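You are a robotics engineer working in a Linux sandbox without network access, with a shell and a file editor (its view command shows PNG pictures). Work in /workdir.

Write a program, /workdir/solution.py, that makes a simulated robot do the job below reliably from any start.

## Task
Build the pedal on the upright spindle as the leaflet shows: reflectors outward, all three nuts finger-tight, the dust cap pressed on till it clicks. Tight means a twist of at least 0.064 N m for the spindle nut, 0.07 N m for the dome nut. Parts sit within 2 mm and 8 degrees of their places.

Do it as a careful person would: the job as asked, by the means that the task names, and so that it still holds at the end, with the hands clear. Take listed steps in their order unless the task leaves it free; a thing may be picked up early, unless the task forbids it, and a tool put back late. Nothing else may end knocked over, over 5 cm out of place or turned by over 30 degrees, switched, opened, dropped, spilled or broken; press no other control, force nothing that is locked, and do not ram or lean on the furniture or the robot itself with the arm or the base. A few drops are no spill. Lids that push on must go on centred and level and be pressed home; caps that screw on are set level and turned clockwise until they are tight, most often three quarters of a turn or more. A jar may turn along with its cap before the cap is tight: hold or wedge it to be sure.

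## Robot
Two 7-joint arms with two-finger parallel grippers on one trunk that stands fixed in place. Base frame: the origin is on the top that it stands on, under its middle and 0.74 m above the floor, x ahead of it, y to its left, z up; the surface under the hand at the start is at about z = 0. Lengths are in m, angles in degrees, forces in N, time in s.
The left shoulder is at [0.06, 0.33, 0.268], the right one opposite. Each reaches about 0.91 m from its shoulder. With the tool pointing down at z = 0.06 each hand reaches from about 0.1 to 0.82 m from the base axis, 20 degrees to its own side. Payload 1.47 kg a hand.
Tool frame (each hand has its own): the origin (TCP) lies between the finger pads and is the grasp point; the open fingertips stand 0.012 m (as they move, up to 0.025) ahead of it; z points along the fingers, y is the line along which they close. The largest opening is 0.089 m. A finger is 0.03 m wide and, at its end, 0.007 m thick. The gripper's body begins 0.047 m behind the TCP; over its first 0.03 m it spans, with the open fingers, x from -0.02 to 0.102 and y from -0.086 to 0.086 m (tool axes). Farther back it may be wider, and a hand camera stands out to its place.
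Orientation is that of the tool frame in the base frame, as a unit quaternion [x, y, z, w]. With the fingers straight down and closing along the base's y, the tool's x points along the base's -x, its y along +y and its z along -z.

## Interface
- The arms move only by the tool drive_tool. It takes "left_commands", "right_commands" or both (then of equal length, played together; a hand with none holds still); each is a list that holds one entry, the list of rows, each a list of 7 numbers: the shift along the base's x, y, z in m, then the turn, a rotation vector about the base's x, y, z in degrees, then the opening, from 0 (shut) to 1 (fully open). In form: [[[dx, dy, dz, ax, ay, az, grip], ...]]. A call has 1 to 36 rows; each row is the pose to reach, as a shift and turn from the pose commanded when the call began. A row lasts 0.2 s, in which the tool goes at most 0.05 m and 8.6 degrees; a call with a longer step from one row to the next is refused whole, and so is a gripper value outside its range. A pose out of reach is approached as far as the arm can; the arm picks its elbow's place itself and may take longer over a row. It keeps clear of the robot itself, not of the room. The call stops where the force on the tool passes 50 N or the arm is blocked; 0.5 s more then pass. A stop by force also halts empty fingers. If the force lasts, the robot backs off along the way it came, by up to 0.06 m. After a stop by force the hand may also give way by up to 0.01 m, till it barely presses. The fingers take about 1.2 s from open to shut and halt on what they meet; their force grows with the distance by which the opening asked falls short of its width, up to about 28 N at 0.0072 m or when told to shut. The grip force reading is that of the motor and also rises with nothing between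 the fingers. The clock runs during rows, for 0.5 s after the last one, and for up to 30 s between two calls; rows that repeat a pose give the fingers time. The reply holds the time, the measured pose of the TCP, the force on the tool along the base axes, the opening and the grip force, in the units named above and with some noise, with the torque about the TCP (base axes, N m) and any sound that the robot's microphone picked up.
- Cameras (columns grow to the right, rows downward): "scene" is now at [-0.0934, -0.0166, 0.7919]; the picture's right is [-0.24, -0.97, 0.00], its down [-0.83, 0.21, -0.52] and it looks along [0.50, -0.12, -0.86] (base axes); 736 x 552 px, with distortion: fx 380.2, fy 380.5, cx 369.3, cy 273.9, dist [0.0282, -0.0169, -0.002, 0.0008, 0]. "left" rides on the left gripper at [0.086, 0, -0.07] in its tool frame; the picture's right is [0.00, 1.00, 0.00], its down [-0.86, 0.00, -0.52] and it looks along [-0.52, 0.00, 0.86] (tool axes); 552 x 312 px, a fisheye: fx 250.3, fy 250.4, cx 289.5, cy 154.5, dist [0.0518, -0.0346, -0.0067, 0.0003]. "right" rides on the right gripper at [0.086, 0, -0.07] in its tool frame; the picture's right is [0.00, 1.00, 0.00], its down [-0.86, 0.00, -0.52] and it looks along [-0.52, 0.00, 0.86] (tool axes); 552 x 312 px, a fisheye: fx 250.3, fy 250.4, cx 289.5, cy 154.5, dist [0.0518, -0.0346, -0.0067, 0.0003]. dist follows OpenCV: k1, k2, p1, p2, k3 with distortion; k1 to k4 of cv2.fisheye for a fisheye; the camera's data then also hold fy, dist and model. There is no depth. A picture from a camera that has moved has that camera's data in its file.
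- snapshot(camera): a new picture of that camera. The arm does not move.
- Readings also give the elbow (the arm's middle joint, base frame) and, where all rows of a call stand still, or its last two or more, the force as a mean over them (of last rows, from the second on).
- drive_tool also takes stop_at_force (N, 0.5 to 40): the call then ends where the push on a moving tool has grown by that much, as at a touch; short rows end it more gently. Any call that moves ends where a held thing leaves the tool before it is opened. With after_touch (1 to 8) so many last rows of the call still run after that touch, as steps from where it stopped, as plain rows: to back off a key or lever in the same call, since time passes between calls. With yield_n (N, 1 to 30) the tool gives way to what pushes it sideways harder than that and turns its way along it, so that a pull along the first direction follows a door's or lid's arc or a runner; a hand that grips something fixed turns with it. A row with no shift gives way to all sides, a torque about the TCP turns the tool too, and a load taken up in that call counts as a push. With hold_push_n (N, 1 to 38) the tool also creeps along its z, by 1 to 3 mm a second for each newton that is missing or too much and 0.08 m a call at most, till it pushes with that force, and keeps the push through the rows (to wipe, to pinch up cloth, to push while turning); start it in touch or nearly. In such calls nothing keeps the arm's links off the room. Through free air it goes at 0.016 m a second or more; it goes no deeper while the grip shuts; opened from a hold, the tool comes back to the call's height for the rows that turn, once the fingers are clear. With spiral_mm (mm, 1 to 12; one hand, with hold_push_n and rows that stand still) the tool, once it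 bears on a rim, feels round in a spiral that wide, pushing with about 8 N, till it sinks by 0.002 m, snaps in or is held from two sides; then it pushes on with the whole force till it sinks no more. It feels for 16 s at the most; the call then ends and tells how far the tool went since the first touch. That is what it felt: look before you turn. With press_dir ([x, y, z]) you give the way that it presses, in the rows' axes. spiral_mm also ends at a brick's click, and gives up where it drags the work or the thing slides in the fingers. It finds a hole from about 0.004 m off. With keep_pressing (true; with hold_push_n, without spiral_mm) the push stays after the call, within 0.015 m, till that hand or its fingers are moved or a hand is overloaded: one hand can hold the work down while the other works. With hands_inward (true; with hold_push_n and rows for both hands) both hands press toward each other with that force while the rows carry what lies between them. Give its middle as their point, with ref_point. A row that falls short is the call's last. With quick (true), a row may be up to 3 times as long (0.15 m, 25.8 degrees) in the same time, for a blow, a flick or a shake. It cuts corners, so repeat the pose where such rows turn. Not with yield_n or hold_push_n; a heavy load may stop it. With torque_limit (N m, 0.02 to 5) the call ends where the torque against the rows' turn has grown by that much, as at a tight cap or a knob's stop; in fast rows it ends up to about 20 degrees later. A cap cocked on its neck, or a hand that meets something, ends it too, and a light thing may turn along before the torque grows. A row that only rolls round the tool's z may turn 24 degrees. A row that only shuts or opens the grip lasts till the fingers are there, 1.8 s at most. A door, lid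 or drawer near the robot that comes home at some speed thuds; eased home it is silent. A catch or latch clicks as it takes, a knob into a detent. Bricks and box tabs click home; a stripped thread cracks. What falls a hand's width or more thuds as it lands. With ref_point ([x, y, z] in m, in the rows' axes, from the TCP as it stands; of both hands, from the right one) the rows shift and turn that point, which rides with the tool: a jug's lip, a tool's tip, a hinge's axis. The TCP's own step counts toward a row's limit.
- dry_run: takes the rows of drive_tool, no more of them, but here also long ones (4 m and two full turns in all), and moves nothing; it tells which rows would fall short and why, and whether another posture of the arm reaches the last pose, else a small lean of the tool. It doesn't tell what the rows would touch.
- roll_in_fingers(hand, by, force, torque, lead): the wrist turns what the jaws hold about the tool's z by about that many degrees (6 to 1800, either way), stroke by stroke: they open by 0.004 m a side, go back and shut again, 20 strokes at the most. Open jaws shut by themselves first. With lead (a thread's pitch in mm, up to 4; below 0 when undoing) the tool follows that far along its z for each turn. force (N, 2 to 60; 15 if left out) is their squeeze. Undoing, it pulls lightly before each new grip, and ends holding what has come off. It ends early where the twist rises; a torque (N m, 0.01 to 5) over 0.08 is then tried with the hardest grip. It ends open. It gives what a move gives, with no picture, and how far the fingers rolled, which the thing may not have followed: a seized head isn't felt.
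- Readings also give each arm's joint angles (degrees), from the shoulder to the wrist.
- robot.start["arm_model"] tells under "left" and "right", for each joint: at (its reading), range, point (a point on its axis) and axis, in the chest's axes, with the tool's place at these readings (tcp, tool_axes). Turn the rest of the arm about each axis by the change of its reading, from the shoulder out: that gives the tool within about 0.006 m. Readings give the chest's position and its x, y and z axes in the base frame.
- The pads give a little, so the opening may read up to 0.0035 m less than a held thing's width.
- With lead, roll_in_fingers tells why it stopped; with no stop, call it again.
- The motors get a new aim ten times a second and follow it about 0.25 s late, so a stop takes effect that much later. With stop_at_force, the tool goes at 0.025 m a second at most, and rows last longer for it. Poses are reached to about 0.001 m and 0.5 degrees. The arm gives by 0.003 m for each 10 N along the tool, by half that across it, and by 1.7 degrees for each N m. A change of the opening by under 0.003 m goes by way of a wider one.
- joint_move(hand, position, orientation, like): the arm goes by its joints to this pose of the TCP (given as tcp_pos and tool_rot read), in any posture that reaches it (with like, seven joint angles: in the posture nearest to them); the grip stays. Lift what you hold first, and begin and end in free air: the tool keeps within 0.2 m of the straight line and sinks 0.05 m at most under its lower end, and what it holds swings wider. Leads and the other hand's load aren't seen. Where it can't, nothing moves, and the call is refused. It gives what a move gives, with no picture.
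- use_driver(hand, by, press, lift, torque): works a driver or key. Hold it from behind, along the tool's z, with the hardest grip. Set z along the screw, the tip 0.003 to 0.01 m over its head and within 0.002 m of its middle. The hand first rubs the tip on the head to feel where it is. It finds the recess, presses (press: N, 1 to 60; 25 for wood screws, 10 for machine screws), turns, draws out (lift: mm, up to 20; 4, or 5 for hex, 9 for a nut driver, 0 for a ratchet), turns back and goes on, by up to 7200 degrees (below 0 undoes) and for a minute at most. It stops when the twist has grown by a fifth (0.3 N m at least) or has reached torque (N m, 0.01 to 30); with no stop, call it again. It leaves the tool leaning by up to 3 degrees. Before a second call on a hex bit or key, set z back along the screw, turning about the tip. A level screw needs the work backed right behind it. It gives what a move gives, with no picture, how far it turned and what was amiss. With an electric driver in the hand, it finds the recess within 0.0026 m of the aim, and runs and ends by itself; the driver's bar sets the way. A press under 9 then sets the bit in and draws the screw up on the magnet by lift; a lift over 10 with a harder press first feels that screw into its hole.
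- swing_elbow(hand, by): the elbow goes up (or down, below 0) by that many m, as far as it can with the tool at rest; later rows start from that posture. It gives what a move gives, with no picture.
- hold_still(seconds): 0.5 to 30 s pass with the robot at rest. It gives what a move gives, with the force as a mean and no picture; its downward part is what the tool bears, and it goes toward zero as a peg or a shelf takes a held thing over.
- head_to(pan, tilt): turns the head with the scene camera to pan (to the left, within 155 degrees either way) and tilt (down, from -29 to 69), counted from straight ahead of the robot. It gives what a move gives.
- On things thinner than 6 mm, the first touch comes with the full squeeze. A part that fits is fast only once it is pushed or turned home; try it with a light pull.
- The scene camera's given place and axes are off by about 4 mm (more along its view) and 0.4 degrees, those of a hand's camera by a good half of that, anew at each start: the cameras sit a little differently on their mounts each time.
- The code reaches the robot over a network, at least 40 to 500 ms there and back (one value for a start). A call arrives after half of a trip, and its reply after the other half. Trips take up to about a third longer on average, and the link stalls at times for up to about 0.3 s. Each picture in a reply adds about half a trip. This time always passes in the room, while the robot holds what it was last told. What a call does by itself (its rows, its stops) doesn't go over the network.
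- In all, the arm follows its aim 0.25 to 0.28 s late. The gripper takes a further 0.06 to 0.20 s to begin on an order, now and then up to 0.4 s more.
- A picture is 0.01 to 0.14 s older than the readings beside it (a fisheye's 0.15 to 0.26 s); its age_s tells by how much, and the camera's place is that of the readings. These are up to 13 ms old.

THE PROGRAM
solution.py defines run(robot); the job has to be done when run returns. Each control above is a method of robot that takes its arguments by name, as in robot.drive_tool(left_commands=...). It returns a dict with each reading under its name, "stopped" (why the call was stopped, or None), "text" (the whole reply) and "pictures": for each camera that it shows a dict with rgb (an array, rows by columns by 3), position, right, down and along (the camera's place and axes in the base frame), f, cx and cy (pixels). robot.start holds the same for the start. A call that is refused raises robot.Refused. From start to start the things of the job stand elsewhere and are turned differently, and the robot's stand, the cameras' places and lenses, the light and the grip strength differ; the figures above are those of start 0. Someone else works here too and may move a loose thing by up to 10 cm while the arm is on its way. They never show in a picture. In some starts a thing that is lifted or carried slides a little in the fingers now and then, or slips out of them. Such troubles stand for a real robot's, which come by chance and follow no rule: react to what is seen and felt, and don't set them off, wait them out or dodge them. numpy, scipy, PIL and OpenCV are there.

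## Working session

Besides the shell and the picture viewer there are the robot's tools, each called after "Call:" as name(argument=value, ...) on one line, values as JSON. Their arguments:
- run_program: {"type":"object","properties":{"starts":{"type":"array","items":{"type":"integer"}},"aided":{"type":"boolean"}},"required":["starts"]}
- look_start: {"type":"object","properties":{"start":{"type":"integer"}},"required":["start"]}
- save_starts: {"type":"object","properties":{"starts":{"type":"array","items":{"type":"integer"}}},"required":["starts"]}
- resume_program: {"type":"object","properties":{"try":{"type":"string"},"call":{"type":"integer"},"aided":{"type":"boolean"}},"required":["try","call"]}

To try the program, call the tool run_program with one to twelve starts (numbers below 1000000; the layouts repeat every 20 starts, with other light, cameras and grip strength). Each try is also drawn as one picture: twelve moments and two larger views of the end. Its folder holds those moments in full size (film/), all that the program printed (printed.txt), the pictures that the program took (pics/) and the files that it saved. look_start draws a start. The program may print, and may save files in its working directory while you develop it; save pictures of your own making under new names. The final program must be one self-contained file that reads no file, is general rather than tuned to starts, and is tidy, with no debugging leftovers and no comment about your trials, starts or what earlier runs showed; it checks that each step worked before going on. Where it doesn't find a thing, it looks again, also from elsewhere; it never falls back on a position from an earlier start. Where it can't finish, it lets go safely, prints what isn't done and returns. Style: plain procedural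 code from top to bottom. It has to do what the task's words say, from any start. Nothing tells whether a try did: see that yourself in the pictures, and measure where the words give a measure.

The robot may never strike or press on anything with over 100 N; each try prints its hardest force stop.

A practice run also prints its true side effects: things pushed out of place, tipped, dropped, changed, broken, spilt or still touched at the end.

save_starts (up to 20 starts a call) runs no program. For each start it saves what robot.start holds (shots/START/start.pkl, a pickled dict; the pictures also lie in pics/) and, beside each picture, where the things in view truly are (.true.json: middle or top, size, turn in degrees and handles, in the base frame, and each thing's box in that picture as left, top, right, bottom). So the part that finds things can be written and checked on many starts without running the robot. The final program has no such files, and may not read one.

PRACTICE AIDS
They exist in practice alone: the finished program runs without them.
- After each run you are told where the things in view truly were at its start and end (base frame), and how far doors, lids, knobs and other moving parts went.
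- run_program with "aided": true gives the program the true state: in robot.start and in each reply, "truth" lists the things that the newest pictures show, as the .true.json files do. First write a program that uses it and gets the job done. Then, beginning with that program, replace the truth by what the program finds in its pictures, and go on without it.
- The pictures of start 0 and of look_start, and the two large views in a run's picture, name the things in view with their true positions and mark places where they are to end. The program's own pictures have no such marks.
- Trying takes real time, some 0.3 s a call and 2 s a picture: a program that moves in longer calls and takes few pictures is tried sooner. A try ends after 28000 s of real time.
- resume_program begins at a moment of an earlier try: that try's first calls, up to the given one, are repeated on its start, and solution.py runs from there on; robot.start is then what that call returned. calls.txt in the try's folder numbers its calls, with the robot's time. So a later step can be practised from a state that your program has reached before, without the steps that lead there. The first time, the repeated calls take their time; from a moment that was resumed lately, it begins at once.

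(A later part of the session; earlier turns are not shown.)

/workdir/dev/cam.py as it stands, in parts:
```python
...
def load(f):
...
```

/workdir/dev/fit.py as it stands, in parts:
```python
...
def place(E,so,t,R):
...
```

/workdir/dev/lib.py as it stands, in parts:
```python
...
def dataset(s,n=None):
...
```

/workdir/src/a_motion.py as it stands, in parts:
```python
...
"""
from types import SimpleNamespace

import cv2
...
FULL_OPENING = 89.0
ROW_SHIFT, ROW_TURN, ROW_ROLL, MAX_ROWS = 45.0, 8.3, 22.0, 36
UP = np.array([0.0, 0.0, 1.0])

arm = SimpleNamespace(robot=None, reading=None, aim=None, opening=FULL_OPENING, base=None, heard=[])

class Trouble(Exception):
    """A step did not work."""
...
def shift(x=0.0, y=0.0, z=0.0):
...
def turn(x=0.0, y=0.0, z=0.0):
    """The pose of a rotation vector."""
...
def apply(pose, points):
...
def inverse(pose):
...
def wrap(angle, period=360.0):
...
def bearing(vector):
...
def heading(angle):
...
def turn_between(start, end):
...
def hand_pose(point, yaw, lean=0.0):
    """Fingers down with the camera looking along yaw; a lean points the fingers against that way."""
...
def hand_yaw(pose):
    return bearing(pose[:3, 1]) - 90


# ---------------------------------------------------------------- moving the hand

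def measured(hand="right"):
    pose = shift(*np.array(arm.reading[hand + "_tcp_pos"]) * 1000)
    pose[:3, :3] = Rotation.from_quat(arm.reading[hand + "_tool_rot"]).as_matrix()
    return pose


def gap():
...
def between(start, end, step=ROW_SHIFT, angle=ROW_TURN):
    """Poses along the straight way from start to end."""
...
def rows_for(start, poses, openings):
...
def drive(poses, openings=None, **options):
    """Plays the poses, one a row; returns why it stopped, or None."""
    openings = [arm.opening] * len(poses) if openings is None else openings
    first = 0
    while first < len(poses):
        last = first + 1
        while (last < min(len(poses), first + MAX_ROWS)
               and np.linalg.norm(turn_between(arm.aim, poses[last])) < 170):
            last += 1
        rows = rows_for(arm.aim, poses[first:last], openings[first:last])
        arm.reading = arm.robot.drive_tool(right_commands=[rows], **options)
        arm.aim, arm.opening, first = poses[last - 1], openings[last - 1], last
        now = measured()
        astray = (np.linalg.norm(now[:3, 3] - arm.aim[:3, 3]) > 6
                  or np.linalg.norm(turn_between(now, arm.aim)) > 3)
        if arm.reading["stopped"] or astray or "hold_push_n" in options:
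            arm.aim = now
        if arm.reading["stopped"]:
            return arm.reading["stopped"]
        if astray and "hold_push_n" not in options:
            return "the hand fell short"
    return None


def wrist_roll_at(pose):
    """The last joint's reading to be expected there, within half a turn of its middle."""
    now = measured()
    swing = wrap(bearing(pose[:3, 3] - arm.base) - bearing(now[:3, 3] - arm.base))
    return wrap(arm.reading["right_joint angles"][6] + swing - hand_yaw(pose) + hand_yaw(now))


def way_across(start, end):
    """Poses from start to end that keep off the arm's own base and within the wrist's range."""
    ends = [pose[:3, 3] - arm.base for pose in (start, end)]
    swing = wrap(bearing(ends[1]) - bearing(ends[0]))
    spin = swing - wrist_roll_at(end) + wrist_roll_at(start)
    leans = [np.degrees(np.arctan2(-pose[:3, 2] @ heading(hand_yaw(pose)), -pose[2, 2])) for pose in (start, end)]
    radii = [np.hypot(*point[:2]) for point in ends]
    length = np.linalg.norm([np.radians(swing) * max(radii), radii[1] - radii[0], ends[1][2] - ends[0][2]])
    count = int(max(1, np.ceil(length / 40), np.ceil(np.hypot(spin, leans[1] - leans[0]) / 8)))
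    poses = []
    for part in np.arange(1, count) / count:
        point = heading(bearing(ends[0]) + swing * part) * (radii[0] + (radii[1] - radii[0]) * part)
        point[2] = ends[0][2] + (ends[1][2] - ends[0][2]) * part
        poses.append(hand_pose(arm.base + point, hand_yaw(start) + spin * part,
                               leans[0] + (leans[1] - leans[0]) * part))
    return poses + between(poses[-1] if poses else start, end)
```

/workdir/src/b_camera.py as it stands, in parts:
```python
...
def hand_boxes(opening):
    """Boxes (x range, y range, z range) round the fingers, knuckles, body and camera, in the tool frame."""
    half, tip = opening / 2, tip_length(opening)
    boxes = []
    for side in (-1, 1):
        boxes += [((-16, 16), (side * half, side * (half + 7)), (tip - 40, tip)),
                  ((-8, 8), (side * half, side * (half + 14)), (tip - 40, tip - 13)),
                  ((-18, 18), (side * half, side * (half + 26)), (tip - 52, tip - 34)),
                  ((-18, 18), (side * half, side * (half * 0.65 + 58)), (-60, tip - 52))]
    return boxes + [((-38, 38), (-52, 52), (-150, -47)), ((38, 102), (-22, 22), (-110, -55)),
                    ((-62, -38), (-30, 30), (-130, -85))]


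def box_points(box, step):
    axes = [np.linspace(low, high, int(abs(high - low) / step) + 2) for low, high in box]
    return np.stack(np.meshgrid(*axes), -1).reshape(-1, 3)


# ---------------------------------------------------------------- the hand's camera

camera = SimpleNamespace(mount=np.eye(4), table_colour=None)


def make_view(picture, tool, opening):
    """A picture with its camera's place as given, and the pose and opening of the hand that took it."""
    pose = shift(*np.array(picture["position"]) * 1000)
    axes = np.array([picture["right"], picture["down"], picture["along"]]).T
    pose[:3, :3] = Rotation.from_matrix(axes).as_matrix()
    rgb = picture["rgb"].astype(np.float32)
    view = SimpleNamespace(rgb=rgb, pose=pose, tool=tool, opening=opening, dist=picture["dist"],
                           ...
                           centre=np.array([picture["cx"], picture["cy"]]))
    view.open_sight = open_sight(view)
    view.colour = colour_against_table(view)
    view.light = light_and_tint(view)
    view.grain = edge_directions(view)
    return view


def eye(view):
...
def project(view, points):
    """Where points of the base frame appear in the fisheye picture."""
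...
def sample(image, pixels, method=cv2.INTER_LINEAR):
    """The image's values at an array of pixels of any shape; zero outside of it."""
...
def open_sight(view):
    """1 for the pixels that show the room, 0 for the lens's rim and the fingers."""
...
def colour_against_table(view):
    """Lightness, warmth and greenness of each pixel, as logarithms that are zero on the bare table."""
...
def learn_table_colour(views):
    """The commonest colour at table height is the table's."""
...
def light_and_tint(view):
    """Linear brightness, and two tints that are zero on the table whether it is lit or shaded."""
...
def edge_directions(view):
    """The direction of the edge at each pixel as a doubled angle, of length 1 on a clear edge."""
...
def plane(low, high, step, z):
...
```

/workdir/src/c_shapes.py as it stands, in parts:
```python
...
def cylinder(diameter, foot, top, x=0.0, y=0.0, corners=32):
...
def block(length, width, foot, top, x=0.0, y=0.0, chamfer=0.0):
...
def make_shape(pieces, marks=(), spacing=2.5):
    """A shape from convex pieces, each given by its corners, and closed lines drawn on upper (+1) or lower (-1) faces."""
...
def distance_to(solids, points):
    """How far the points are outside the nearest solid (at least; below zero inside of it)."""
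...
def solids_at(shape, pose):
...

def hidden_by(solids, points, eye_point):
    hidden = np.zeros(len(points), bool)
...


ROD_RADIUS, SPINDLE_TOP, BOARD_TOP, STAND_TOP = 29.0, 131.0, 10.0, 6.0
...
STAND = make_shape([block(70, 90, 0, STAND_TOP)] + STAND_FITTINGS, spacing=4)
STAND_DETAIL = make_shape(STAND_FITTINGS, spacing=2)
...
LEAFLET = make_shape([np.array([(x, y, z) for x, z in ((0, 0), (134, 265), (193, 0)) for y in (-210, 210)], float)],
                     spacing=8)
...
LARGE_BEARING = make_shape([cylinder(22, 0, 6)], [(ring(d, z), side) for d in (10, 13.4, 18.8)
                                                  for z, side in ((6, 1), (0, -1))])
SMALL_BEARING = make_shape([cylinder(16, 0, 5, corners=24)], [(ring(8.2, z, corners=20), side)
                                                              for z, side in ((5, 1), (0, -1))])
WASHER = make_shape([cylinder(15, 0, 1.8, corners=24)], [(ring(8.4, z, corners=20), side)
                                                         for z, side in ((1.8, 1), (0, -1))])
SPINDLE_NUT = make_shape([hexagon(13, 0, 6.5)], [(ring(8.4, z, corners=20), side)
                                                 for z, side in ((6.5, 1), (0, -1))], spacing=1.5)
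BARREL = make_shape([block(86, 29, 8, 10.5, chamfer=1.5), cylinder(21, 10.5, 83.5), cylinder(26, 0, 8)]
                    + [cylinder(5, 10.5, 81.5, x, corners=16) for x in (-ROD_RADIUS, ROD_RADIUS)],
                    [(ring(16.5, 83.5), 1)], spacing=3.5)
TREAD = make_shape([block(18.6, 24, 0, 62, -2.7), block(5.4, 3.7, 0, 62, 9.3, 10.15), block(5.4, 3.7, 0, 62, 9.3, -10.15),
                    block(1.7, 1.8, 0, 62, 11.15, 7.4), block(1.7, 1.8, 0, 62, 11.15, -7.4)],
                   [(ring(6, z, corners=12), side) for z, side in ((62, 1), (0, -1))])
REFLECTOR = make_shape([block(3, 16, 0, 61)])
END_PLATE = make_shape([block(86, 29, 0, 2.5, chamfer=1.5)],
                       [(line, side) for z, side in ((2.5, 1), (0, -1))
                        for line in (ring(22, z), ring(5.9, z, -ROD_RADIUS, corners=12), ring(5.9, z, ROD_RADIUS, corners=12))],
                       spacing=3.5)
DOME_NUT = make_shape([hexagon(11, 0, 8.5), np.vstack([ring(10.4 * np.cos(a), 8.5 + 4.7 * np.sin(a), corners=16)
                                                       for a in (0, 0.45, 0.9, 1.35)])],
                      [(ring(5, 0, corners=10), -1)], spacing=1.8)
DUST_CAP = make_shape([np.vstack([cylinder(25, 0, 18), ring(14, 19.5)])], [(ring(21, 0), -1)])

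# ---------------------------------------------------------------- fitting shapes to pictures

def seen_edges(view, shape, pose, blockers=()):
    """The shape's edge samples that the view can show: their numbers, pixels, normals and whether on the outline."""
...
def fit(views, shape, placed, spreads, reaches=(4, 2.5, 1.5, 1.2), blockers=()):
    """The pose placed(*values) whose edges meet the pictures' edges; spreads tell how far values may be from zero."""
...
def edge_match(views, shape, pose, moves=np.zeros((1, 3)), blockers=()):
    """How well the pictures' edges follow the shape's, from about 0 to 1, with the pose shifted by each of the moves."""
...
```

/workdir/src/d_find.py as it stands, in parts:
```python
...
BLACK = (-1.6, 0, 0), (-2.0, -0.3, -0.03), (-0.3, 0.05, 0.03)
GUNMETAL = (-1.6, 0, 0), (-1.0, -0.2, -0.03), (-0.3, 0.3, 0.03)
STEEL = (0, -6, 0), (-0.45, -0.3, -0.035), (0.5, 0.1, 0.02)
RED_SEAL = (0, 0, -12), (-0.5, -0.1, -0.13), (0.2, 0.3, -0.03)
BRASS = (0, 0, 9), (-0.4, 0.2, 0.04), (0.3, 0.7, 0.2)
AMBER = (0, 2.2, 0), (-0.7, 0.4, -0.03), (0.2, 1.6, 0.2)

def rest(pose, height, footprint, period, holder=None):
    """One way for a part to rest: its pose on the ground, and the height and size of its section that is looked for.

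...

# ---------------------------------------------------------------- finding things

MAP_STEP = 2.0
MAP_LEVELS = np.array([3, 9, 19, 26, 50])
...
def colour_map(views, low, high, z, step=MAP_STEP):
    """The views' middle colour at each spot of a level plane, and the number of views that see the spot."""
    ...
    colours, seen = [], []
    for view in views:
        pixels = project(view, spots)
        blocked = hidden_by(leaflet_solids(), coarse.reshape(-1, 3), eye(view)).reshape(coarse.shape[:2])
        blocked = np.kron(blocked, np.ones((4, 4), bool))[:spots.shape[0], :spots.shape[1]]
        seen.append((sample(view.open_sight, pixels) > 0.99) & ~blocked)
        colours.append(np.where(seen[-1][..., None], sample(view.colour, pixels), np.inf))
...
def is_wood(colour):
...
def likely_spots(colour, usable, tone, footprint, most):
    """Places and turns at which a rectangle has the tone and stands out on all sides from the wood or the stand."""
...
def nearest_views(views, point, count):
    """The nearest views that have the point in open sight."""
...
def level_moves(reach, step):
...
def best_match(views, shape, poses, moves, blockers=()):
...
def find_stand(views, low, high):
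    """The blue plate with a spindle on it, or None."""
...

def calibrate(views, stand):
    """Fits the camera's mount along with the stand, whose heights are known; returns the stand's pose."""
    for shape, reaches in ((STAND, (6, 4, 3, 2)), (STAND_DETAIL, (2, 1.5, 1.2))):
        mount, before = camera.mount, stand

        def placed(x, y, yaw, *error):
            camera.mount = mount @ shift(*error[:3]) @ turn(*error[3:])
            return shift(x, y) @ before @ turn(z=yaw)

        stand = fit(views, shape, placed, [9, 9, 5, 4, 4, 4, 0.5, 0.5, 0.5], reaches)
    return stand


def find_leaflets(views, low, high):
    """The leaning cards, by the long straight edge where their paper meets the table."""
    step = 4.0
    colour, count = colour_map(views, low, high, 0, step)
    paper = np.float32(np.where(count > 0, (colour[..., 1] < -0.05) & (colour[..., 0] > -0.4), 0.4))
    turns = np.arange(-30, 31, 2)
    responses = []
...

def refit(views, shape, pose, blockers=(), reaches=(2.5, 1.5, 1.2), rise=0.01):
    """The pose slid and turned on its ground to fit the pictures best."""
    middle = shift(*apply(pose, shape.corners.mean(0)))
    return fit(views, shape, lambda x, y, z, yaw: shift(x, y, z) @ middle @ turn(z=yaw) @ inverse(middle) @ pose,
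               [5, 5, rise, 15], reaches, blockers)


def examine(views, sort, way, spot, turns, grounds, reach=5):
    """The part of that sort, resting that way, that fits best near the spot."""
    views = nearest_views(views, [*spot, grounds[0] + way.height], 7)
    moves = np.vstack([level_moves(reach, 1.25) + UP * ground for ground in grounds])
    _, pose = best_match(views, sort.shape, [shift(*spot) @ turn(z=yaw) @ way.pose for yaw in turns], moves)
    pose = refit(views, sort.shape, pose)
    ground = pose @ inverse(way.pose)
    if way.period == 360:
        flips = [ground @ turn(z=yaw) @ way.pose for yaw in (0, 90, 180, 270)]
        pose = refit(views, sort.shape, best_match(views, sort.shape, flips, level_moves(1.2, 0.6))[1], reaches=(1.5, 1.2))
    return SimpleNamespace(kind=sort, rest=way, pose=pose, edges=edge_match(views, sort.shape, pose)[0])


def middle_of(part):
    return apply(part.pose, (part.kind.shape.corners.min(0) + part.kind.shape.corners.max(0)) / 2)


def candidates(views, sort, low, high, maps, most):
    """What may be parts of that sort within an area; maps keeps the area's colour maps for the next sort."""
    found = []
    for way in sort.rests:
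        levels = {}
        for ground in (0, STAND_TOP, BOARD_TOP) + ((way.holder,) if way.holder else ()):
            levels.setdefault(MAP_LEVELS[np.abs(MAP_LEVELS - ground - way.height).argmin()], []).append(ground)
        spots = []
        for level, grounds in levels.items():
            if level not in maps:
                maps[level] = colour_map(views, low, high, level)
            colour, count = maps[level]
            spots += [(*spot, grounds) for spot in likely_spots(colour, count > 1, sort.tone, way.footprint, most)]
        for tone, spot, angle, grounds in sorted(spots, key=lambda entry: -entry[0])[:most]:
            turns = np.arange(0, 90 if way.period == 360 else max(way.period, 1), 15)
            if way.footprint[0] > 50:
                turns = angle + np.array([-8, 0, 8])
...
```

```bash
cd /workdir; df -h . | tail -1; du -sh runs; ls runs/016_start12 runs/016_start12/pics | head -20; python3 - <<'E'
s=open('src/a_motion.py').read()
s=s.replace("from types import SimpleNamespace\n","from functools import lru_cache\nfrom itertools import product\nfrom types import SimpleNamespace\n")
s=s.replace("arm = SimpleNamespace(robot=None, reading=None, aim=None, opening=FULL_OPENING, base=None, heard=[])",
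"""FELL_SHORT = "the hand fell short"

# aim and opening are what the hand was last told; level is the table's height in the robot's readings.
arm = SimpleNamespace(robot=None, reading=None, aim=None, opening=FULL_OPENING, base=None, level=0.0, held=None)""")
s=s.replace('''    return bearing(pose[:3, 1]) - 90
''','''    return bearing(pose[:3, 1]) - 90


def hand_lean(pose):
    return np.degrees(np.arctan2(-pose[:3, 2] @ heading(hand_yaw(pose)), -pose[2, 2]))


def about(point, move):
    """The move made about a point instead of the origin."""
    return shift(*point) @ move @ shift(*-np.asarray(point, float))
''')
s=s.replace('''pose = shift(*np.array(arm.reading[hand + "_tcp_pos"]) * 1000)''','''pose = shift(*np.array(arm.reading[hand + "_tcp_pos"]) * 1000 - UP * arm.level)''')
s=s.replace('return "the hand fell short"','return FELL_SHORT')
s=s.replace("leans = [np.degrees(np.arctan2(-pose[:3, 2] @ heading(hand_yaw(pose)), -pose[2, 2])) for pose in (start, end)]","leans = hand_lean(start), hand_lean(end)")
s=s.replace('''def wrist_roll_at(''','''def go(pose, step=ROW_SHIFT, **options):
    """Straight to the pose, through what should be free air."""
    stop = drive(between(arm.aim, pose, step), **options)
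    if stop:
        raise Trouble(stop)


def rise(height, step=ROW_SHIFT):
    go(shift(z=height) @ arm.aim, step)


def set_opening(opening):
    return drive([arm.aim], [opening])


def settle(goal, point=(0, 0, 25), tolerance=0.3):
    """Goes to the goal and corrects the aim until a point of the tool frame is truly where the goal has it."""
    go(goal, 20)
    for _ in range(6):
        now = measured()
        miss = apply(goal, point) - apply(now, point)
        if np.hypot(*miss[:2]) < tolerance and abs(miss[2]) < 2 * tolerance:
            break
        go(shift(*0.6 * miss) @ about(apply(now, point), turn(*0.5 * turn_between(now, goal))) @ arm.aim)


def feel_down(depth, force=4.0, step=4.0):
    """Lowers the hand by at most that depth; tells whether it touched something."""
    stop = drive(between(arm.aim, shift(z=-depth) @ arm.aim, step), stop_at_force=force)
    if stop and "left the tool" in stop:
        raise Trouble(stop)
    return stop is not None


def press(force, rows=5, **options):
    """Pushes along the fingers with that force, as far as it goes."""
    return drive([arm.aim] * rows, hold_push_n=force, **options)


def wrist_roll_at(''')
open('src/a_motion.py','w').write(s)

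s=open('src/b_camera.py').read()
s=s.replace('''pose = shift(*np.array(picture["position"]) * 1000)''','''pose = shift(*np.array(picture["position"]) * 1000 - UP * arm.level)''')
s=s.replace('''    view.open_sight = open_sight(view)
    view.colour = colour_against_table(view)
    view.light = light_and_tint(view)
    view.grain = edge_directions(view)
    return view
''','''    develop(view)
    return view


def develop(view):
    view.open_sight = open_sight(view)
    view.colour = colour_against_table(view)
    view.light = light_and_tint(view)
    view.grain = edge_directions(view)


def look():
    """A view from where the hand is, once it has come to rest."""
    drive([arm.aim])
    return make_view(arm.robot.snapshot(camera="right")["pictures"]["right"], measured(), gap())
''')
s=s.replace('''    for view in views:
        view.colour = colour_against_table(view)
        view.light = light_and_tint(view)
        view.grain = edge_directions(view)
''','''    for view in views:
        develop(view)
''')
s=s.replace('''def box_points(box, step):
    axes = [np.linspace(low, high, int(abs(high - low) / step) + 2) for low, high in box]
    return np.stack(np.meshgrid(*axes), -1).reshape(-1, 3)
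''','''def box_points(box, step):
    """Points on a box's faces."""
    axes = [np.linspace(low, high, int(abs(high - low) / step) + 2) for low, high in box]
    points = np.stack(np.meshgrid(*axes), -1).reshape(-1, 3)
    return points[np.isclose(points[..., None], box).any((1, 2))]


@lru_cache
def hand_points(opening):
    """Points all over the hand; those behind the fingers stand out a little, to be safe."""
    boxes = hand_boxes(opening)
    fingers = [box_points(box, 4) for box in boxes if box[2][1] > -5]
    return np.vstack(fingers + [box_points(box, 8) + 4 * UP for box in boxes if box[2][1] <= -5])
''')
s=s.replace("((-62, -38), (-30, 30), (-130, -85))]","((-62, -38), (-30, 30), (-130, -85)), ((-55, 55), (-55, 55), (-300, -150))]")
s=s.replace("knuckles, body and camera,","knuckles, body, camera and wrist,")
open('src/b_camera.py','w').write(s)

s=open('src/c_shapes.py').read()
s=s.replace('''def hidden_by(''','''def joined(things):
    """One shape from pairs of shape and pose."""
    edges = [shape.edges @ pose[:3, :3].T + np.outer([1, 0, 0, 0], pose[:3, 3]) for shape, pose in things]
    return SimpleNamespace(edges=np.vstack(edges), solids=[planes for thing in things for planes in solids_at(*thing)],
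                           corners=np.vstack([apply(pose, shape.corners) for shape, pose in things]))


def hidden_by(''')
s=s.replace('''

# ---------------------------------------------------------------- fitting''','''PEG = make_shape([cylinder(12, 0, 27, corners=8)])
REFLECTOR_HOLDER = make_shape([block(10, 24, 0, 19)])


# ---------------------------------------------------------------- fitting''')
open('src/c_shapes.py','w').write(s)

s=open('src/d_find.py').read()
a=s.index('def rest('); b=s.index('# ---------------------------------------------------------------- finding things')
s=s[:a]+'''def hold(height, depth, width, yaws, offsets=(0,), leans=(0,), ahead=0.0, tip=0.0):
    """Ways to grip a resting part: the point of it at height and ahead lies that deep between the pads and off
    their middle by an offset; tip is the change of lean that stands the part up."""
    return SimpleNamespace(height=height, depth=depth, width=width, yaws=yaws, offsets=offsets, leans=leans,
                           ahead=ahead, tip=tip)


def any_hold(height, depth, width, yaws):
    return hold(height, depth, width, yaws, (0, -7, 7, -12, 12), (0, -15, 15, -30, 30))


def rest(pose, height, footprint, period, holds, spare_holds=(), holder=None):
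    """One way for a part to rest: its pose on the ground, and the height and size of the section that is looked for.

    period is the turn after which it looks the same (0 if round). holds are for fitting it or standing it up,
    spare_holds only for moving it to a free place. holder is the height of its foot on its own holder.
    """
    spare_holds = [*spare_holds, any_hold(holds[0].height, holds[0].depth, holds[0].width, holds[0].yaws)]
    return SimpleNamespace(pose=pose, height=height, footprint=footprint, period=period, holds=holds,
                           spare_holds=spare_holds, holder=holder)


def lying(length, height, roll=0.0):
    """On its side, with its top toward x."""
    return shift(-length / 2, 0, height) @ turn(y=90) @ turn(z=roll)


def kind(name, shape, tone, usual_match, rests, count=1):
    return SimpleNamespace(name=name, shape=shape, tone=tone, usual_match=usual_match, rests=rests, count=count)


UPRIGHT = np.eye(4)
ALL_ROUND, ON_FLATS, ACROSS, ALONG = range(0, 360, 15), range(0, 360, 60), (0, 180), (90, 270)
KINDS = {entry.name: entry for entry in [
    kind("end plate", END_PLATE, STEEL, 0.8, [rest(UPRIGHT, 2.5, (86, 29), 180, [hold(2.5, 4.7, 29, ACROSS)], holder=18)]),
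    kind("barrel", BARREL, STEEL, 0.55, [rest(UPRIGHT, 10.5, (86, 29), 180, [hold(68, 17, 21, ACROSS)])]),
    kind("tread", TREAD, BLACK, 0.55, [
        rest(UPRIGHT, 45, (24, 24), 360, [hold(52, 11, 24, ACROSS)], [any_hold(52, 11, 24, ALONG)]),
        rest(lying(62, 12), 14, (62, 24), 180, [hold(15, 10, 24, ACROSS, (-3,), (50, 45, 55), ahead=18, tip=-90)],
             [any_hold(15, 10, 62, ALONG)])], count=2),
    kind("dust cap", DUST_CAP, BLACK, 0.75, [rest(UPRIGHT, 10, (22, 22), 0, [hold(13, 6.5, 25, ALL_ROUND)])]),
    kind("reflector", REFLECTOR, AMBER, 0.42, [rest(UPRIGHT, 40, (6, 16), 180, [hold(54, 7, 3, ALONG)], holder=10)], count=2),
    kind("small bearing", SMALL_BEARING, RED_SEAL, 0.45,
         [rest(UPRIGHT, 5, (14, 14), 0, [hold(5, 3.5, 16, ALL_ROUND)], holder=22)]),
    kind("large bearing", LARGE_BEARING, RED_SEAL, 0.37,
         [rest(UPRIGHT, 6, (19, 19), 0, [hold(6, 5.5, 22, ALL_ROUND)], holder=22)]),
    kind("washer", WASHER, BRASS, 0.52, [rest(UPRIGHT, 2, (13, 13), 0, [hold(1.8, 3.3, 15, ALL_ROUND)], holder=22)]),
    kind("spindle nut", SPINDLE_NUT, GUNMETAL, 0.53, [rest(UPRIGHT, 5, (13, 13), 60, [hold(6, 5, 13, ON_FLATS)], holder=22)]),
    kind("dome nut", DOME_NUT, STEEL, 0.4, [
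        rest(UPRIGHT, 8, (10, 10), 60, [hold(6, 3.5, 11, ON_FLATS, (-8, 8))]),
        rest(lying(13, 5.5, 30), 7, (10, 10), 360, [hold(6, 3.5, 12.7, (0,), (-12,), (58,), tip=-63),
                                                    hold(6, 4, 12.7, (180,), (-12,), tip=60)],
             [any_hold(6, 3.5, 12.7, ACROSS)])], count=2)]}

# parts are those found on the table; built are those on the spindle, whose seats are in the frame of the pedal.
room = SimpleNamespace(stand=None, pedal=None, leaflets=[], holders=[], parts=[], built=[], boards=None, clutter=None)


'''+s[b:]
a=s.index('def calibrate('); b=s.index('def find_leaflets')
s=s[:a]+'''def calibrate(views, stand):
    """Fits the camera's mount and the table's level along with the stand, whose heights are known; returns its pose."""
    for shape, reaches in ((STAND, (6, 4, 3, 2)), (STAND_DETAIL, (2, 1.5, 1.2))):
        mount, before = camera.mount, stand

        def placed(x, y, z, yaw, *error):
            camera.mount = mount @ shift(*error[:3]) @ turn(*error[3:])
            return shift(x, y, z) @ before @ turn(z=yaw)

        stand = fit(views, shape, placed, [9, 9, 1, 5, 4, 4, 4, 0.5, 0.5, 0.5], reaches)
    down = shift(z=-stand[2, 3])
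    arm.level, arm.aim = arm.level + stand[2, 3], down @ arm.aim
    for view in views:
        view.pose, view.tool = down @ view.pose, down @ view.tool
        develop(view)
    return down @ stand


'''+s[b:]
s=s[:s.index('def refit(')]+'''def refit(views, shape, pose, blockers=(), reaches=(2.5, 1.5, 1.2), rise=0.01):
    """The pose slid and turned on its ground to fit the pictures best."""
    middle = apply(pose, shape.corners.mean(0))
    return fit(views, shape, lambda x, y, z, yaw: shift(x, y, z) @ about(middle, turn(z=yaw)) @ pose,
               [5, 5, rise, 15], reaches, blockers)


def middle_of(part):
    return apply(part.pose, (part.kind.shape.corners.min(0) + part.kind.shape.corners.max(0)) / 2)


def grounds_at(spot, way):
    """The heights on which a part may rest there."""
    on_stand = np.all(np.abs(apply(inverse(room.stand), [*spot, 0])[:2]) < (42, 52))
    return ([STAND_TOP, 0.0] if on_stand else [0.0, BOARD_TOP]) + ([way.holder] if way.holder else [])


def examine(views, sort, way, spot, angle, reach=5):
    """The part of that sort, resting that way, that fits best near the spot; a long one lies near the angle."""
    views = nearest_views(views, [*spot, (way.holder or 0) + way.height], 7)
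    turns = np.arange(0, 90 if way.period == 360 else max(way.period, 1), 15)
    if way.footprint[0] > 50:
        turns = angle + np.array([-8, 0, 8])
    moves = np.vstack([level_moves(reach, reach / 4) + UP * ground for ground in grounds_at(spot, way)])
    match, pose = best_match(views, sort.shape, [shift(*spot) @ turn(z=yaw) @ way.pose for yaw in turns], moves)
    if match > 0.2 * sort.usual_match:
        pose = refit(views, sort.shape, pose)
        if way.period == 360:
            flips = [pose @ inverse(way.pose) @ turn(z=yaw) @ way.pose for yaw in (0, 90, 180, 270)]
            pose = refit(views, sort.shape, best_match(views, sort.shape, flips, level_moves(1.2, 0.6))[1], reaches=(1.5, 1.2))
    return SimpleNamespace(kind=sort, rest=way, pose=pose, match=edge_match(views, sort.shape, pose)[0] / sort.usual_match)


def proposals(views, sort, low, high, maps):
    """Where parts of that sort may be within an area, the likeliest first; maps keeps the area's colour maps."""
    spots = []
    for way in sort.rests:
        grounds = (0, STAND_TOP, BOARD_TOP, way.holder or 0)
        for level in {MAP_LEVELS[np.abs(MAP_LEVELS - ground - way.height).argmin()] for ground in grounds}:
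            if level not in maps:
                maps[level] = colour_map(views, low, high, level)
            colour, count = maps[level]
            spots += [(tone, way, low + spot, angle)
                      for tone, spot, angle in likely_spots(colour, count > 1, sort.tone, way.footprint, 12)]
    return sorted(spots, key=lambda entry: -entry[0])[:16 * sort.count]


def is_taken(point, parts):
    """Whether the point lies on one of the parts, on the stand's fittings or on what is built."""
    things = [(part.kind.shape, part.pose) for part in parts] + [(STAND_DETAIL, room.stand)] + built_things()
    return distance_to([planes for thing in things for planes in solids_at(*thing)], np.array([point]))[0] < 3.5


def built_things():
    return [(part.kind.shape, room.pedal @ part.seat) for part in room.built]


def find_parts(views, low, high, sorts):
    """Adds the missing parts of these sorts that the views show within an area to the room's list."""
    maps = {}
    for sort in sorts:
        missing = sort.count - sum(part.kind is sort for part in room.parts + room.built)
        found = []
        for tone, way, spot, angle in proposals(views, sort, low, high, maps) if missing else ():
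            sure = [part for part in found if part.match > 0.8]
            if len(sure) >= missing and tone < 0.9 * min(part.tone for part in sure):
                break
            if not is_taken([*spot, (way.holder or 0) + way.height], room.parts + sure):
                found.append(examine(views, sort, way, spot, angle))
                found[-1].tone = tone
        for part in sorted(found, key=lambda part: -part.match * part.tone):
            if missing and part.match > 0.5 and not is_taken(middle_of(part), room.parts):
                room.parts.append(part)
                missing -= 1
'''
open('src/d_find.py','w').write(s)
E
cat > src/e_room.py <<'E'


# ---------------------------------------------------------------- what is in the way

MAP_LOW, MAP_HIGH = np.array([-100, -900]), np.array([800, 500])
MAP_SIZE = ((MAP_HIGH - MAP_LOW) / MAP_STEP).astype(int)
MARGINS = (0, 2, 4, 6, 10, 14)


def cells(points):
    """The height maps' cells under the points, as an index."""
    return tuple(np.round((points[..., :2] - MAP_LOW) / MAP_STEP).astype(int).clip(0, MAP_SIZE - 1).T)


def widened(heights, margin):
    size = 2 * int(margin / MAP_STEP) + 1
    return cv2.dilate(heights, cv2.getStructuringElement(cv2.MORPH_ELLIPSE, (size, size)))


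def known_things(without=None):
    return ([(STAND, room.stand)] + [(LEAFLET, pose) for pose in room.leaflets] + built_things()
            + [(shape, pose) for shape, pose, owner in room.holders if owner is not without]
            + [(part.kind.shape, part.pose) for part in room.parts if part is not without])


def heights_of(things):
    """A map of how high the things stand over each cell."""
    heights = np.zeros(MAP_SIZE, np.float32)
    for shape, pose in things:
        rows, columns = cells(apply(pose, shape.corners))
        low, high = np.array([rows.min(), columns.min()]).clip(1) - 1, np.minimum([rows.max() + 2, columns.max() + 2], MAP_SIZE)
        spots = plane(MAP_LOW + low * MAP_STEP, MAP_LOW + high * MAP_STEP, MAP_STEP, 0)
        window = heights[low[0]:high[0], low[1]:high[1]]
        for planes in solids_at(shape, pose):
            slope = np.where(np.abs(planes[:, 2]) < 1e-6, 1e-6, planes[:, 2])
            crossing = -(spots @ planes[:, :3].T + planes[:, 3] - np.hypot(planes[:, 0], planes[:, 1])) / slope
            top, bottom = crossing[..., slope > 0].min(-1), crossing[..., slope < 0].max(-1)
            np.maximum(window, np.where(top >= bottom, top, 0), out=window)
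    return heights


def map_boards(views):
    """The boards are of a warmer wood than the table."""
    colour, _ = colour_map(views, MAP_LOW, MAP_HIGH, BOARD_TOP - 1)
    warm = cv2.morphologyEx(np.uint8(colour[..., 1] > 0.12), cv2.MORPH_OPEN, np.ones((7, 7), np.uint8))
    return np.float32(ndimage.binary_fill_holes(warm)) * np.float32(BOARD_TOP)


def map_clutter(views):
    """How high unknown things may stand: up to where no view sees the wood through them."""
    evidence = []
    for view in views:
        known = np.zeros(view.open_sight.shape, np.uint8)
        for shape, pose in known_things():
            pixels = project(view, apply(pose, shape.edges[:, 0]))
            if sample(view.open_sight, pixels).any():
                cv2.fillConvexPoly(known, cv2.convexHull(np.round(pixels).astype(np.int32)), 1)
        telling = view.open_sight * (1 - cv2.dilate(known, np.ones((5, 5), np.uint8)))
        evidence.append(np.stack([telling, telling * ~is_wood(view.colour)], -1))
    spots = np.float32(plane(MAP_LOW, MAP_HIGH, 2 * MAP_STEP, 0))
    heights = np.zeros(spots.shape[:2], np.float32)
    maybe = np.ones(heights.shape, bool)
    for z in range(4, 200, 8):
        points = spots[maybe] + np.float32(UP * z)
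        telling, against = sum(sample(image, project(view, points)) for view, image in zip(views, evidence)).T
        heights[maybe] = np.where((telling > 1.5) & (against > 0.85 * telling), z + 6, heights[maybe])
        if z > 25:
            maybe = widened(heights, 8) > z - 30
    return np.kron(heights, np.ones((2, 2), np.float32))


def load_points(opening):
    """Points all over the hand and what it holds, in the tool frame."""
    points = hand_points(round(opening))
    if arm.held:
        points = np.vstack([points, apply(arm.held.in_hand, arm.held.kind.shape.edges[:, 0])])
    return points


def obstacles(without=None):
    """Height maps of the known and of the unknown things, widened by each of the margins."""
    known = np.maximum(room.boards, heights_of(known_things(without)))
    return [[widened(heights, margin) for margin in MARGINS] for heights in (known, room.clutter)]


def clearances(maps, points):
    """By how many of the margins the points clear the known and the unknown things; 0 where they meet them."""
    under = cells(points)
    return [sum(bool(np.all(points[:, 2] > heights[under] + 0.4)) for heights in stack) for stack in maps]


def lift_needed(maps, pose, opening):
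    points = apply(pose, load_points(opening))
    under = cells(points)
    return max(0.0, np.max(np.maximum(maps[0][-1][under], maps[1][-1][under]) + 12 - points[:, 2]))


def hover(maps, pose, opening):
    """The pose, raised till the hand is well clear of everything."""
    return shift(z=lift_needed(maps, pose, opening)) @ pose


def route(maps, goal):
    """Up, across at a height that clears everything, and down to the goal."""
    height = max(arm.aim[2, 3], goal[2, 3])
    start, end = (shift(z=height - pose[2, 3]) @ pose for pose in (arm.aim, goal))
    across = [start] + way_across(start, end)
    lift = shift(z=max(lift_needed(maps, pose, grip_gap()) for pose in across))
    return between(arm.aim, lift @ start) + [lift @ pose for pose in across[1:]] + between(lift @ end, goal)


def grip_gap():
    return gap() if arm.held else arm.opening


def reachable(maps, goal):
    poses = route(maps, goal)
    poses = poses[::-int(np.ceil(len(poses) / MAX_ROWS))][::-1]
    reply = arm.robot.dry_run(right_commands=[rows_for(arm.aim, poses, [arm.opening] * len(poses))])
    return "right hand would fall short" not in reply


def travel(goal):
    stop = drive(route(obstacles(), goal))
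    if stop == FELL_SHORT:
        stop = drive(route(obstacles(), goal))
    if stop:
        raise Trouble(stop)


def wrist_cost(pose):
    """Grows with the wrist's way to the pose, and steeply near the ends of its range."""
    roll = wrist_roll_at(pose)
    return abs(roll - arm.reading["right_joint angles"][6]) / 180 + max(0.0, abs(roll) - 150) / 6


# ---------------------------------------------------------------- looking round

SURVEY = [(400, -150, -15), (400, 50, 0), (220, 50, 0), (230, -130, 0), (240, -150, 180), (240, 50, 180), (420, 50, 180),
          (420, -150, 180), (420, -350, 180), (280, -340, 180), (250, -550, 180), (420, -550, 180), (400, -350, 30),
          (400, -550, 10), (230, -550, 0)]
SECOND_SURVEY = [(330, -450, 90), (480, -250, 90), (330, -250, -90), (480, -50, -90), (330, -50, 90), (180, -50, -90),
                 (330, 130, -90), (480, 130, 0), (180, -480, 90), (480, -450, -90)]
SURVEY_HEIGHT = 300.0
SEARCH_LOW, SEARCH_HIGH = np.array([-30, -700]), np.array([600, 220])


def views_from_above(places):
    """Views from a height that clears everything on the table."""
    views = []
    for x, y, yaw in places:
        rise(max(0.0, SURVEY_HEIGHT - arm.aim[2, 3]))
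        drive(way_across(arm.aim, hand_pose([x, y, SURVEY_HEIGHT], yaw)))
        views.append(look())
    return views


def views_round_stand():
    """Near views from all sides, with the hand leaning to and fro."""
    views = []
    first = bearing(room.stand[:3, 3] - arm.base) + 30
    for k in range(6):
        yaw = first + 60 * k
        point = room.stand[:3, 3] + UP * (175, 210)[k % 2] + heading(yaw + 90) * (30, -30, 0)[k % 3]
        lean = (-12, 18)[k % 2]
        travel(hover(obstacles(), hand_pose(point + heading(yaw) * 1.5 * lean, yaw, lean), arm.opening))
        views.append(look())
    return views


def survey():
    """Finds the stand, calibrates the camera on it, and maps the parts and all else on the table."""
    room.boards = room.clutter = np.zeros(MAP_SIZE, np.float32)
    views = views_from_above(SURVEY)
    learn_table_colour(views)
    room.stand = find_stand(views, SEARCH_LOW, SEARCH_HIGH)
    if room.stand is None:
        views += views_from_above(SECOND_SURVEY)
        room.stand = find_stand(views, SEARCH_LOW, SEARCH_HIGH)
    if room.stand is None:
        raise Trouble("the stand with the spindle was not found")
    room.leaflets = find_leaflets(views, np.array([100, -1100]), np.array([800, 700]))
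    views += views_round_stand()
    room.pedal = room.stand = calibrate(views, room.stand)
    find_parts(views, SEARCH_LOW, SEARCH_HIGH, KINDS.values())
    for part in room.parts:
        if part.rest.holder and abs(part.pose[2, 3] - part.rest.holder) < 1:
            shape = REFLECTOR_HOLDER if part.kind.shape is REFLECTOR else PEG
            room.holders.append((shape, shift(z=-part.pose[2, 3]) @ part.pose, part))
    room.boards, room.clutter = map_boards(views), map_clutter(views)


def views_of(point, count, height=75.0, subject=()):
    """Views of a point from several sides, as near as is safe; what the subject's things hide doesn't count."""
    maps = obstacles()
    hiding = [planes for shape, pose in known_things() if distance_to(solids_at(shape, pose), np.array([point]))[0] > 4
              for planes in solids_at(shape, pose)]
    options = []
    for yaw, (back, lean) in product(range(0, 360, 20), ((0, 0), (35, 0), (-30, 15))):
        pose = hover(maps, hand_pose(point + UP * height - heading(yaw) * back, yaw, lean), grip_gap())
        hidden = hidden_by(hiding, np.array([point]), apply(pose, [86, 0, -70]))[0]
        options.append(((pose[2, 3] - point[2]) / 50 + 4 * hidden + abs(back) / 70, pose))
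    views = []
    for _ in range(count + 14):
        if len(views) == count or not options:
            break
        pose = options.pop(int(np.argmin([cost + wrist_cost(pose) for cost, pose in options])))[1]
        if reachable(maps, pose):
            travel(pose)
            views.append(look())
        near = 55 if views and np.allclose(arm.aim, pose) else 5
        options = [(cost + (abs(wrap(hand_yaw(other) - hand_yaw(pose))) < near) * (5 if near > 5 else 0.5), other)
                   for cost, other in options]
    if not views:
        raise Trouble("the hand finds no place to look from")
    return views


def search(sort, around):
    """Looks for a missing part near a place, then over the whole table; returns it."""
    before = list(room.parts)
    for places in (None, SURVEY, SECOND_SURVEY):
        if places:
            find_parts(views_from_above(places), SEARCH_LOW, SEARCH_HIGH, [sort])
        elif around is not None:
            views = views_of(np.array([*around[:2], 10.0]), 5, 190)
            find_parts(views, around[:2] - 150, around[:2] + 150, [sort])
        for part in room.parts:
            if not any(part is old for old in before):
                return part
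    raise Trouble(f"a {sort.name} was not found")
E
cd dev; cat > t15.py <<'E'
exec(open('/workdir/dev/lib.py').read())
np.set_printoptions(linewidth=200,suppress=True)
N={'end plate':'pedal end plate','barrel':'pedal barrel','tread':'rubber tread','reflector':'amber reflector','washer':'brass washer'}
for s in map(int,sys.argv[1:]):
    V,T=dataset(s); camera.mount,room.stand,room.leaflets=pickle.load(open(f'/workdir/data/cal{s}.pkl','rb')); room.pedal=room.stand
    for v in V: develop(v)
    room.parts=[]; room.holders=[]; t0=time.time()
    find_parts(V,SEARCH_LOW,SEARCH_HIGH,KINDS.values()); t1=time.time()
    line=''
    for p in room.parts:
        m=middle_of(p); t=min([t for t in T if t['name']==N.get(p.kind.name,p.kind.name)],key=lambda t:np.linalg.norm(m-np.array(t['centre'])*1000))
        d=np.linalg.norm(m-np.array(t['centre'])*1000); ly=p.rest is not p.kind.rests[0]
        dy=wrap(bearing(p.pose[:3,0])-t['yaw'],p.rest.period) if p.rest.period and not ly else 0
        line+=' %s %.1f%s%s%s'%(p.kind.name[:3],p.match,' d%d'%d if d>3 else '',' L' if ly else '',' y%d'%dy if abs(dy)>5 else '')
    room.boards, room.clutter = map_boards(V), map_clutter(V)
    pickle.dump((room.boards,room.clutter,[(p.kind.name,int(p.rest is not p.kind.rests[0]),p.pose) for p in room.parts]),open(f'/workdir/data/room{s}.pkl','wb'))
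    print(s,len(room.parts),line,round(t1-t0),round(time.time()-t1),flush=True)
E
export OMP_NUM_THREADS=1 OPENBLAS_NUM_THREADS=1; (python3 t15.py 0 2 4 6 8 10 12 14 16 18 > /tmp/o0 2>&1 & python3 t15.py 1 3 5 7 9 11 13 15 17 19 > /tmp/o1 2>&1; wait); cat /tmp/o0 /tmp/o1 | sort -n
```

```text
/dev/vda        252G  2.3G   79G   3% /
573M	runs
runs/016_start12:
calls.txt
film
film.png
pics
printed.txt
solution.py
survey.pkl

runs/016_start12/pics:
000_left.json
000_left.png
000_right.json
000_right.png
000_scene.json
000_scene.png
007_right.json
007_right.png
009_right.json
009_right.png
0 13  end 1.1 bar 1.1 tre 1.0 tre 1.0 dus 1.1 ref 1.1 ref 0.9 sma 1.1 lar 0.9 was 0.9 d12 spi 1.0 y-29 dom 0.8 y-5 dom 0.5 y19 34 5
1 13  end 1.0 bar 1.2 tre 1.0 y-90 tre 1.2 dus 1.0 ref 1.0 ref 1.0 sma 1.1 lar 1.1 was 1.0 spi 1.0 y-29 dom 0.9 y-6 dom 0.7 29 5
2 13  end 1.0 bar 1.0 tre 1.2 tre 0.9 d412 y-66 dus 1.0 ref 1.0 ref 0.9 sma 1.1 lar 1.1 was 1.0 spi 1.0 y27 dom 0.8 L dom 0.8 43 5
3 13  end 1.1 bar 0.8 tre 1.1 tre 1.1 dus 1.0 ref 1.1 ref 1.0 sma 1.1 lar 1.1 was 1.1 spi 1.0 y28 dom 0.7 dom 0.6 L 34 5
4 13  end 1.0 bar 1.0 tre 1.0 tre 0.9 dus 1.1 ref 0.9 ref 0.9 sma 1.1 lar 1.0 was 1.0 spi 1.0 y-29 dom 0.6 L dom 0.6 L 31 6
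5 11  end 1.1 bar 1.1 tre 1.2 dus 1.0 ref 1.0 ref 1.0 sma 1.1 lar 1.0 was 1.0 spi 1.0 y29 dom 0.7 41 5
6 13  end 1.1 bar 1.2 tre 1.2 L tre 1.1 y177 dus 1.1 ref 1.1 ref 1.0 sma 1.0 lar 1.0 was 1.0 spi 1.1 y29 dom 0.7 dom 0.7 L 39 5
7 13  end 1.1 bar 1.1 tre 1.1 L tre 0.9 y87 dus 1.1 ref 1.1 ref 1.0 sma 1.0 lar 1.1 was 1.0 spi 1.1 y29 dom 0.8 dom 0.7 L 38 5
8 13  end 1.1 bar 1.1 tre 1.0 tre 1.0 L dus 1.0 ref 1.1 ref 1.1 sma 1.1 lar 0.9 was 1.0 spi 1.0 y28 dom 0.9 dom 0.8 L 32 6
9 13  end 1.0 bar 1.1 tre 1.1 tre 0.6 d10 y-6 dus 1.0 ref 1.1 ref 1.0 sma 0.9 lar 1.0 was 1.1 spi 1.0 y26 dom 1.0 dom 1.0 45 6
10 13  end 1.1 bar 1.1 tre 1.1 tre 0.6 d10 y-6 dus 1.1 ref 1.0 ref 1.0 sma 0.7 d12 lar 1.0 was 1.1 spi 1.0 y-29 dom 0.8 dom 0.7 L 48 6
11 13  end 1.0 bar 1.2 tre 1.3 L tre 1.1 dus 0.9 ref 1.0 ref 1.0 sma 1.1 lar 1.0 was 1.1 spi 1.0 y-29 dom 0.9 dom 0.5 L 34 6
12 13  end 1.1 bar 1.1 tre 1.2 tre 1.0 y90 dus 1.1 ref 1.0 ref 1.1 sma 1.1 lar 1.1 was 1.1 spi 1.0 y29 dom 0.7 d3 L dom 0.6 d3 L 35 5
13 13  end 1.1 bar 1.1 tre 1.1 tre 0.7 y87 dus 1.1 ref 1.0 ref 1.0 sma 1.1 lar 1.0 was 1.0 spi 1.0 y29 dom 1.2 y-6 dom 0.6 41 5
14 13  end 1.1 bar 1.1 tre 1.1 tre 0.5 d235 L dus 1.0 ref 1.0 ref 1.0 sma 1.1 lar 0.9 was 0.9 spi 1.0 y28 dom 0.8 y13 dom 0.8 L 39 6
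15 11  end 1.0 bar 1.1 tre 1.1 dus 1.1 ref 1.0 ref 0.9 sma 1.0 lar 1.0 was 0.9 spi 1.0 y29 dom 0.5 L 41 6
16 12  end 1.0 bar 1.0 tre 1.0 tre 0.6 d10 y-86 dus 1.1 ref 0.9 ref 0.9 sma 1.0 lar 0.9 was 0.9 spi 1.0 y-29 dom 0.9 48 6
17 13  end 1.1 bar 1.1 tre 1.2 tre 0.5 d26 L dus 1.1 ref 1.2 ref 1.1 sma 1.0 lar 1.2 was 1.0 spi 1.0 y28 dom 0.9 dom 0.8 45 6
18 12  end 1.1 bar 1.1 tre 1.1 dus 1.1 ref 1.1 ref 1.0 sma 1.1 lar 1.1 was 1.0 spi 1.0 y29 dom 0.8 dom 0.7 d3 L 48 6
19 13  end 1.0 bar 1.1 tre 1.0 tre 1.0 dus 1.1 ref 1.1 ref 1.2 sma 1.0 lar 1.0 was 1.1 spi 1.0 y-29 dom 1.2 dom 0.8 L 40 6
```

```bash
cd /workdir/dev; cat > t16.py <<'E'
exec(open('/workdir/dev/lib.py').read())
np.set_printoptions(linewidth=200,suppress=True)
for s in (5,9,18):
    V,T=dataset(s); camera.mount,room.stand,room.leaflets=pickle.load(open(f'/workdir/data/cal{s}.pkl','rb')); room.pedal=room.stand
    for v in V: develop(v)
    k=KINDS['tread']; maps=pickle.load(open(f'/workdir/data/maps{s}.pkl','rb'))
    print([(np.array(t['centre'])*1000,t['yaw']) for t in T if t['name']=='rubber tread'])
    for tone,way,spot,a in proposals(V,k,SEARCH_LOW,SEARCH_HIGH,maps)[:7]:
        p=examine(V,k,way,spot,a); print(round(tone,2),way.height,spot,a,np.round(middle_of(p),1),round(p.match,2),is_taken([*spot,way.height],[]))
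E
python3 t16.py
```

```text
[(array([ 162., -409.,   31.]), 107.0), (array([ 308., -290.,   41.]), -1.0)]
0.92 14 [ 160. -418.] 70 [ 160.3 -419.9   12. ] 0.22 False
0.91 14 [ 162. -412.] 70 [ 160.8 -417.    12. ] 0.19 False
0.87 14 [ 162. -412.] 70 [ 160.8 -417.    12. ] 0.19 False
0.86 45 [ 162. -410.] 0 [ 161.7 -408.6   31. ] 0.97 False
0.81 45 [ 308. -288.] 0 [ 308.3 -289.8   41. ] 1.18 False
0.8 14 [ 166. -400.] 70 [ 169.9 -395.7   12. ] 0.2 False
0.78 14 [  74. -610.] 0 [  75.7 -605.3   22. ] 0.38 False
[(array([ 272., -634.,   31.]), 12.0), (array([ 159., -588.,   31.]), 168.0)]
1.1 45 [ 160. -588.] 0 [ 158.7 -588.4   31. ] 1.08 False
0.96 14 [ 272. -632.] 80 [ 272.1 -626.7   22. ] 0.35 False
0.95 14 [ 272. -634.] 70 [ 272.7 -626.7   22. ] 0.37 False
0.93 14 [ 272. -636.] 70 [ 272.8 -626.9   22. ] 0.34 False
0.91 45 [ 272. -630.] 0 [ 272.3 -634.2   31. ] 0.99 False
0.83 14 [ 162. -584.] 60 [ 155.4 -590.4   22. ] 0.24 False
0.82 14 [ 162. -586.] 60 [ 154.5 -592.1   22. ] 0.25 False
[(array([ 265., -140.,   37.]), -177.0), (array([ 369., -148.,   31.]), 72.0)]
1.03 45 [ 368. -150.] 0 [ 369.7 -148.2   31. ] 1.13 False
0.85 14 [ 266. -146.] 100 [ 271.  -144.8   12. ] 0.2 False
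0.82 14 [ 268. -146.] 100 [ 271.8 -144.8   12. ] 0.2 False
0.81 14 [ 370. -150.] 100 [ 366.2 -147.5   12. ] 0.11 False
0.79 14 [ 370. -152.] 100 [ 366.2 -157.    12. ] 0.14 False
0.78 14 [ 370. -150.] 90 [ 367.5 -155.    12. ] 0.18 False
0.76 14 [ 124. -612.] 0 [ 121.3 -614.3   12. ] 0.35 False
```

```bash
cd /workdir/dev; cat > t16.py <<'E'
exec(open('/workdir/dev/lib.py').read())
np.set_printoptions(linewidth=200,suppress=True)
ex=examine
def examine(*a):
    p=ex(*a); print(a[1].name,a[2].height,a[3],np.round(middle_of(p),1),round(p.match,2)); return p
for s in (5,):
    V,T=dataset(s); camera.mount,room.stand,room.leaflets=pickle.load(open(f'/workdir/data/cal{s}.pkl','rb')); room.pedal=room.stand
    for v in V: develop(v)
    find_parts(V,SEARCH_LOW,SEARCH_HIGH,list(KINDS.values())[:3])
    print([np.round(middle_of(p)) for p in room.parts])
E
python3 t16.py | head -30
```

```text
end plate 2.5 [ 222. -292.] [ 225.9 -284.4   19.2] 1.08
barrel 10.5 [ 224. -290.] [ 225.6 -285.    51.8] 0.48
barrel 10.5 [ 226. -284.] [ 225.6 -285.    51.8] 0.48
barrel 10.5 [ 344. -136.] [ 344.1 -136.7   41.7] 1.13
tread 14 [ 158. -418.] [ 161.  -419.9   12. ] 0.21
tread 14 [ 162. -408.] [ 164.5 -413.    22. ] 0.18
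tread 14 [ 160. -416.] [ 160.  -419.8   12. ] 0.22
tread 14 [ 308. -294.] [ 307.9 -297.1   22. ] 0.42
tread 14 [  24. -208.] [  22.8 -206.8   12. ] 0.18
tread 14 [  74. -606.] [  75.7 -605.3   22. ] 0.38
tread 14 [ 166. -398.] [ 170.  -395.4   12. ] 0.21
tread 14 [  34. -206.] [  42.9 -204.2   12. ] 0.2
tread 14 [  82. -592.] [  82.9 -594.4   12. ] 0.23
tread 45 [ 308. -276.] [ 308.6 -284.8   41. ] 0.71
tread 14 [ 156. -426.] [ 162.6 -426.8   12. ] 0.39
tread 14 [ 308. -298.] [ 307.9 -297.2   22. ] 0.42
tread 45 [ 168. -394.] [ 163.5 -404.3   41. ] 0.49
tread 14 [   6. -208.] [   3.5 -209.2   12. ] 0.19
tread 14 [ 164. -400.] [ 159.3 -392.2   12. ] 0.33
tread 14 [  16. -206.] [  21.  -207.2   12. ] 0.17
tread 14 [ 142. -416.] [ 142.  -414.8   12. ] 0.16
tread 14 [  40. -204.] [  43.  -204.2   12. ] 0.2
tread 14 [  90. -582.] [  85.2 -574.4   22. ] 0.25
tread 45 [ 310. -294.] [ 308.3 -289.8   41. ] 1.18
tread 14 [ 166. -390.] [ 159.6 -388.8   12. ] 0.35
tread 14 [ 152. -436.] [ 150.8 -441.    12. ] 0.11
tread 14 [  72. -662.] [  74.5 -662.    22. ] 0.2
tread 14 [  80. -646.] [  83.8 -643.5   12. ] 0.1
tread 14 [  88. -660.] [  93. -665.   22.] 0.13
tread 14 [  88. -642.] [  86.8 -637.    22. ] 0.11
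```

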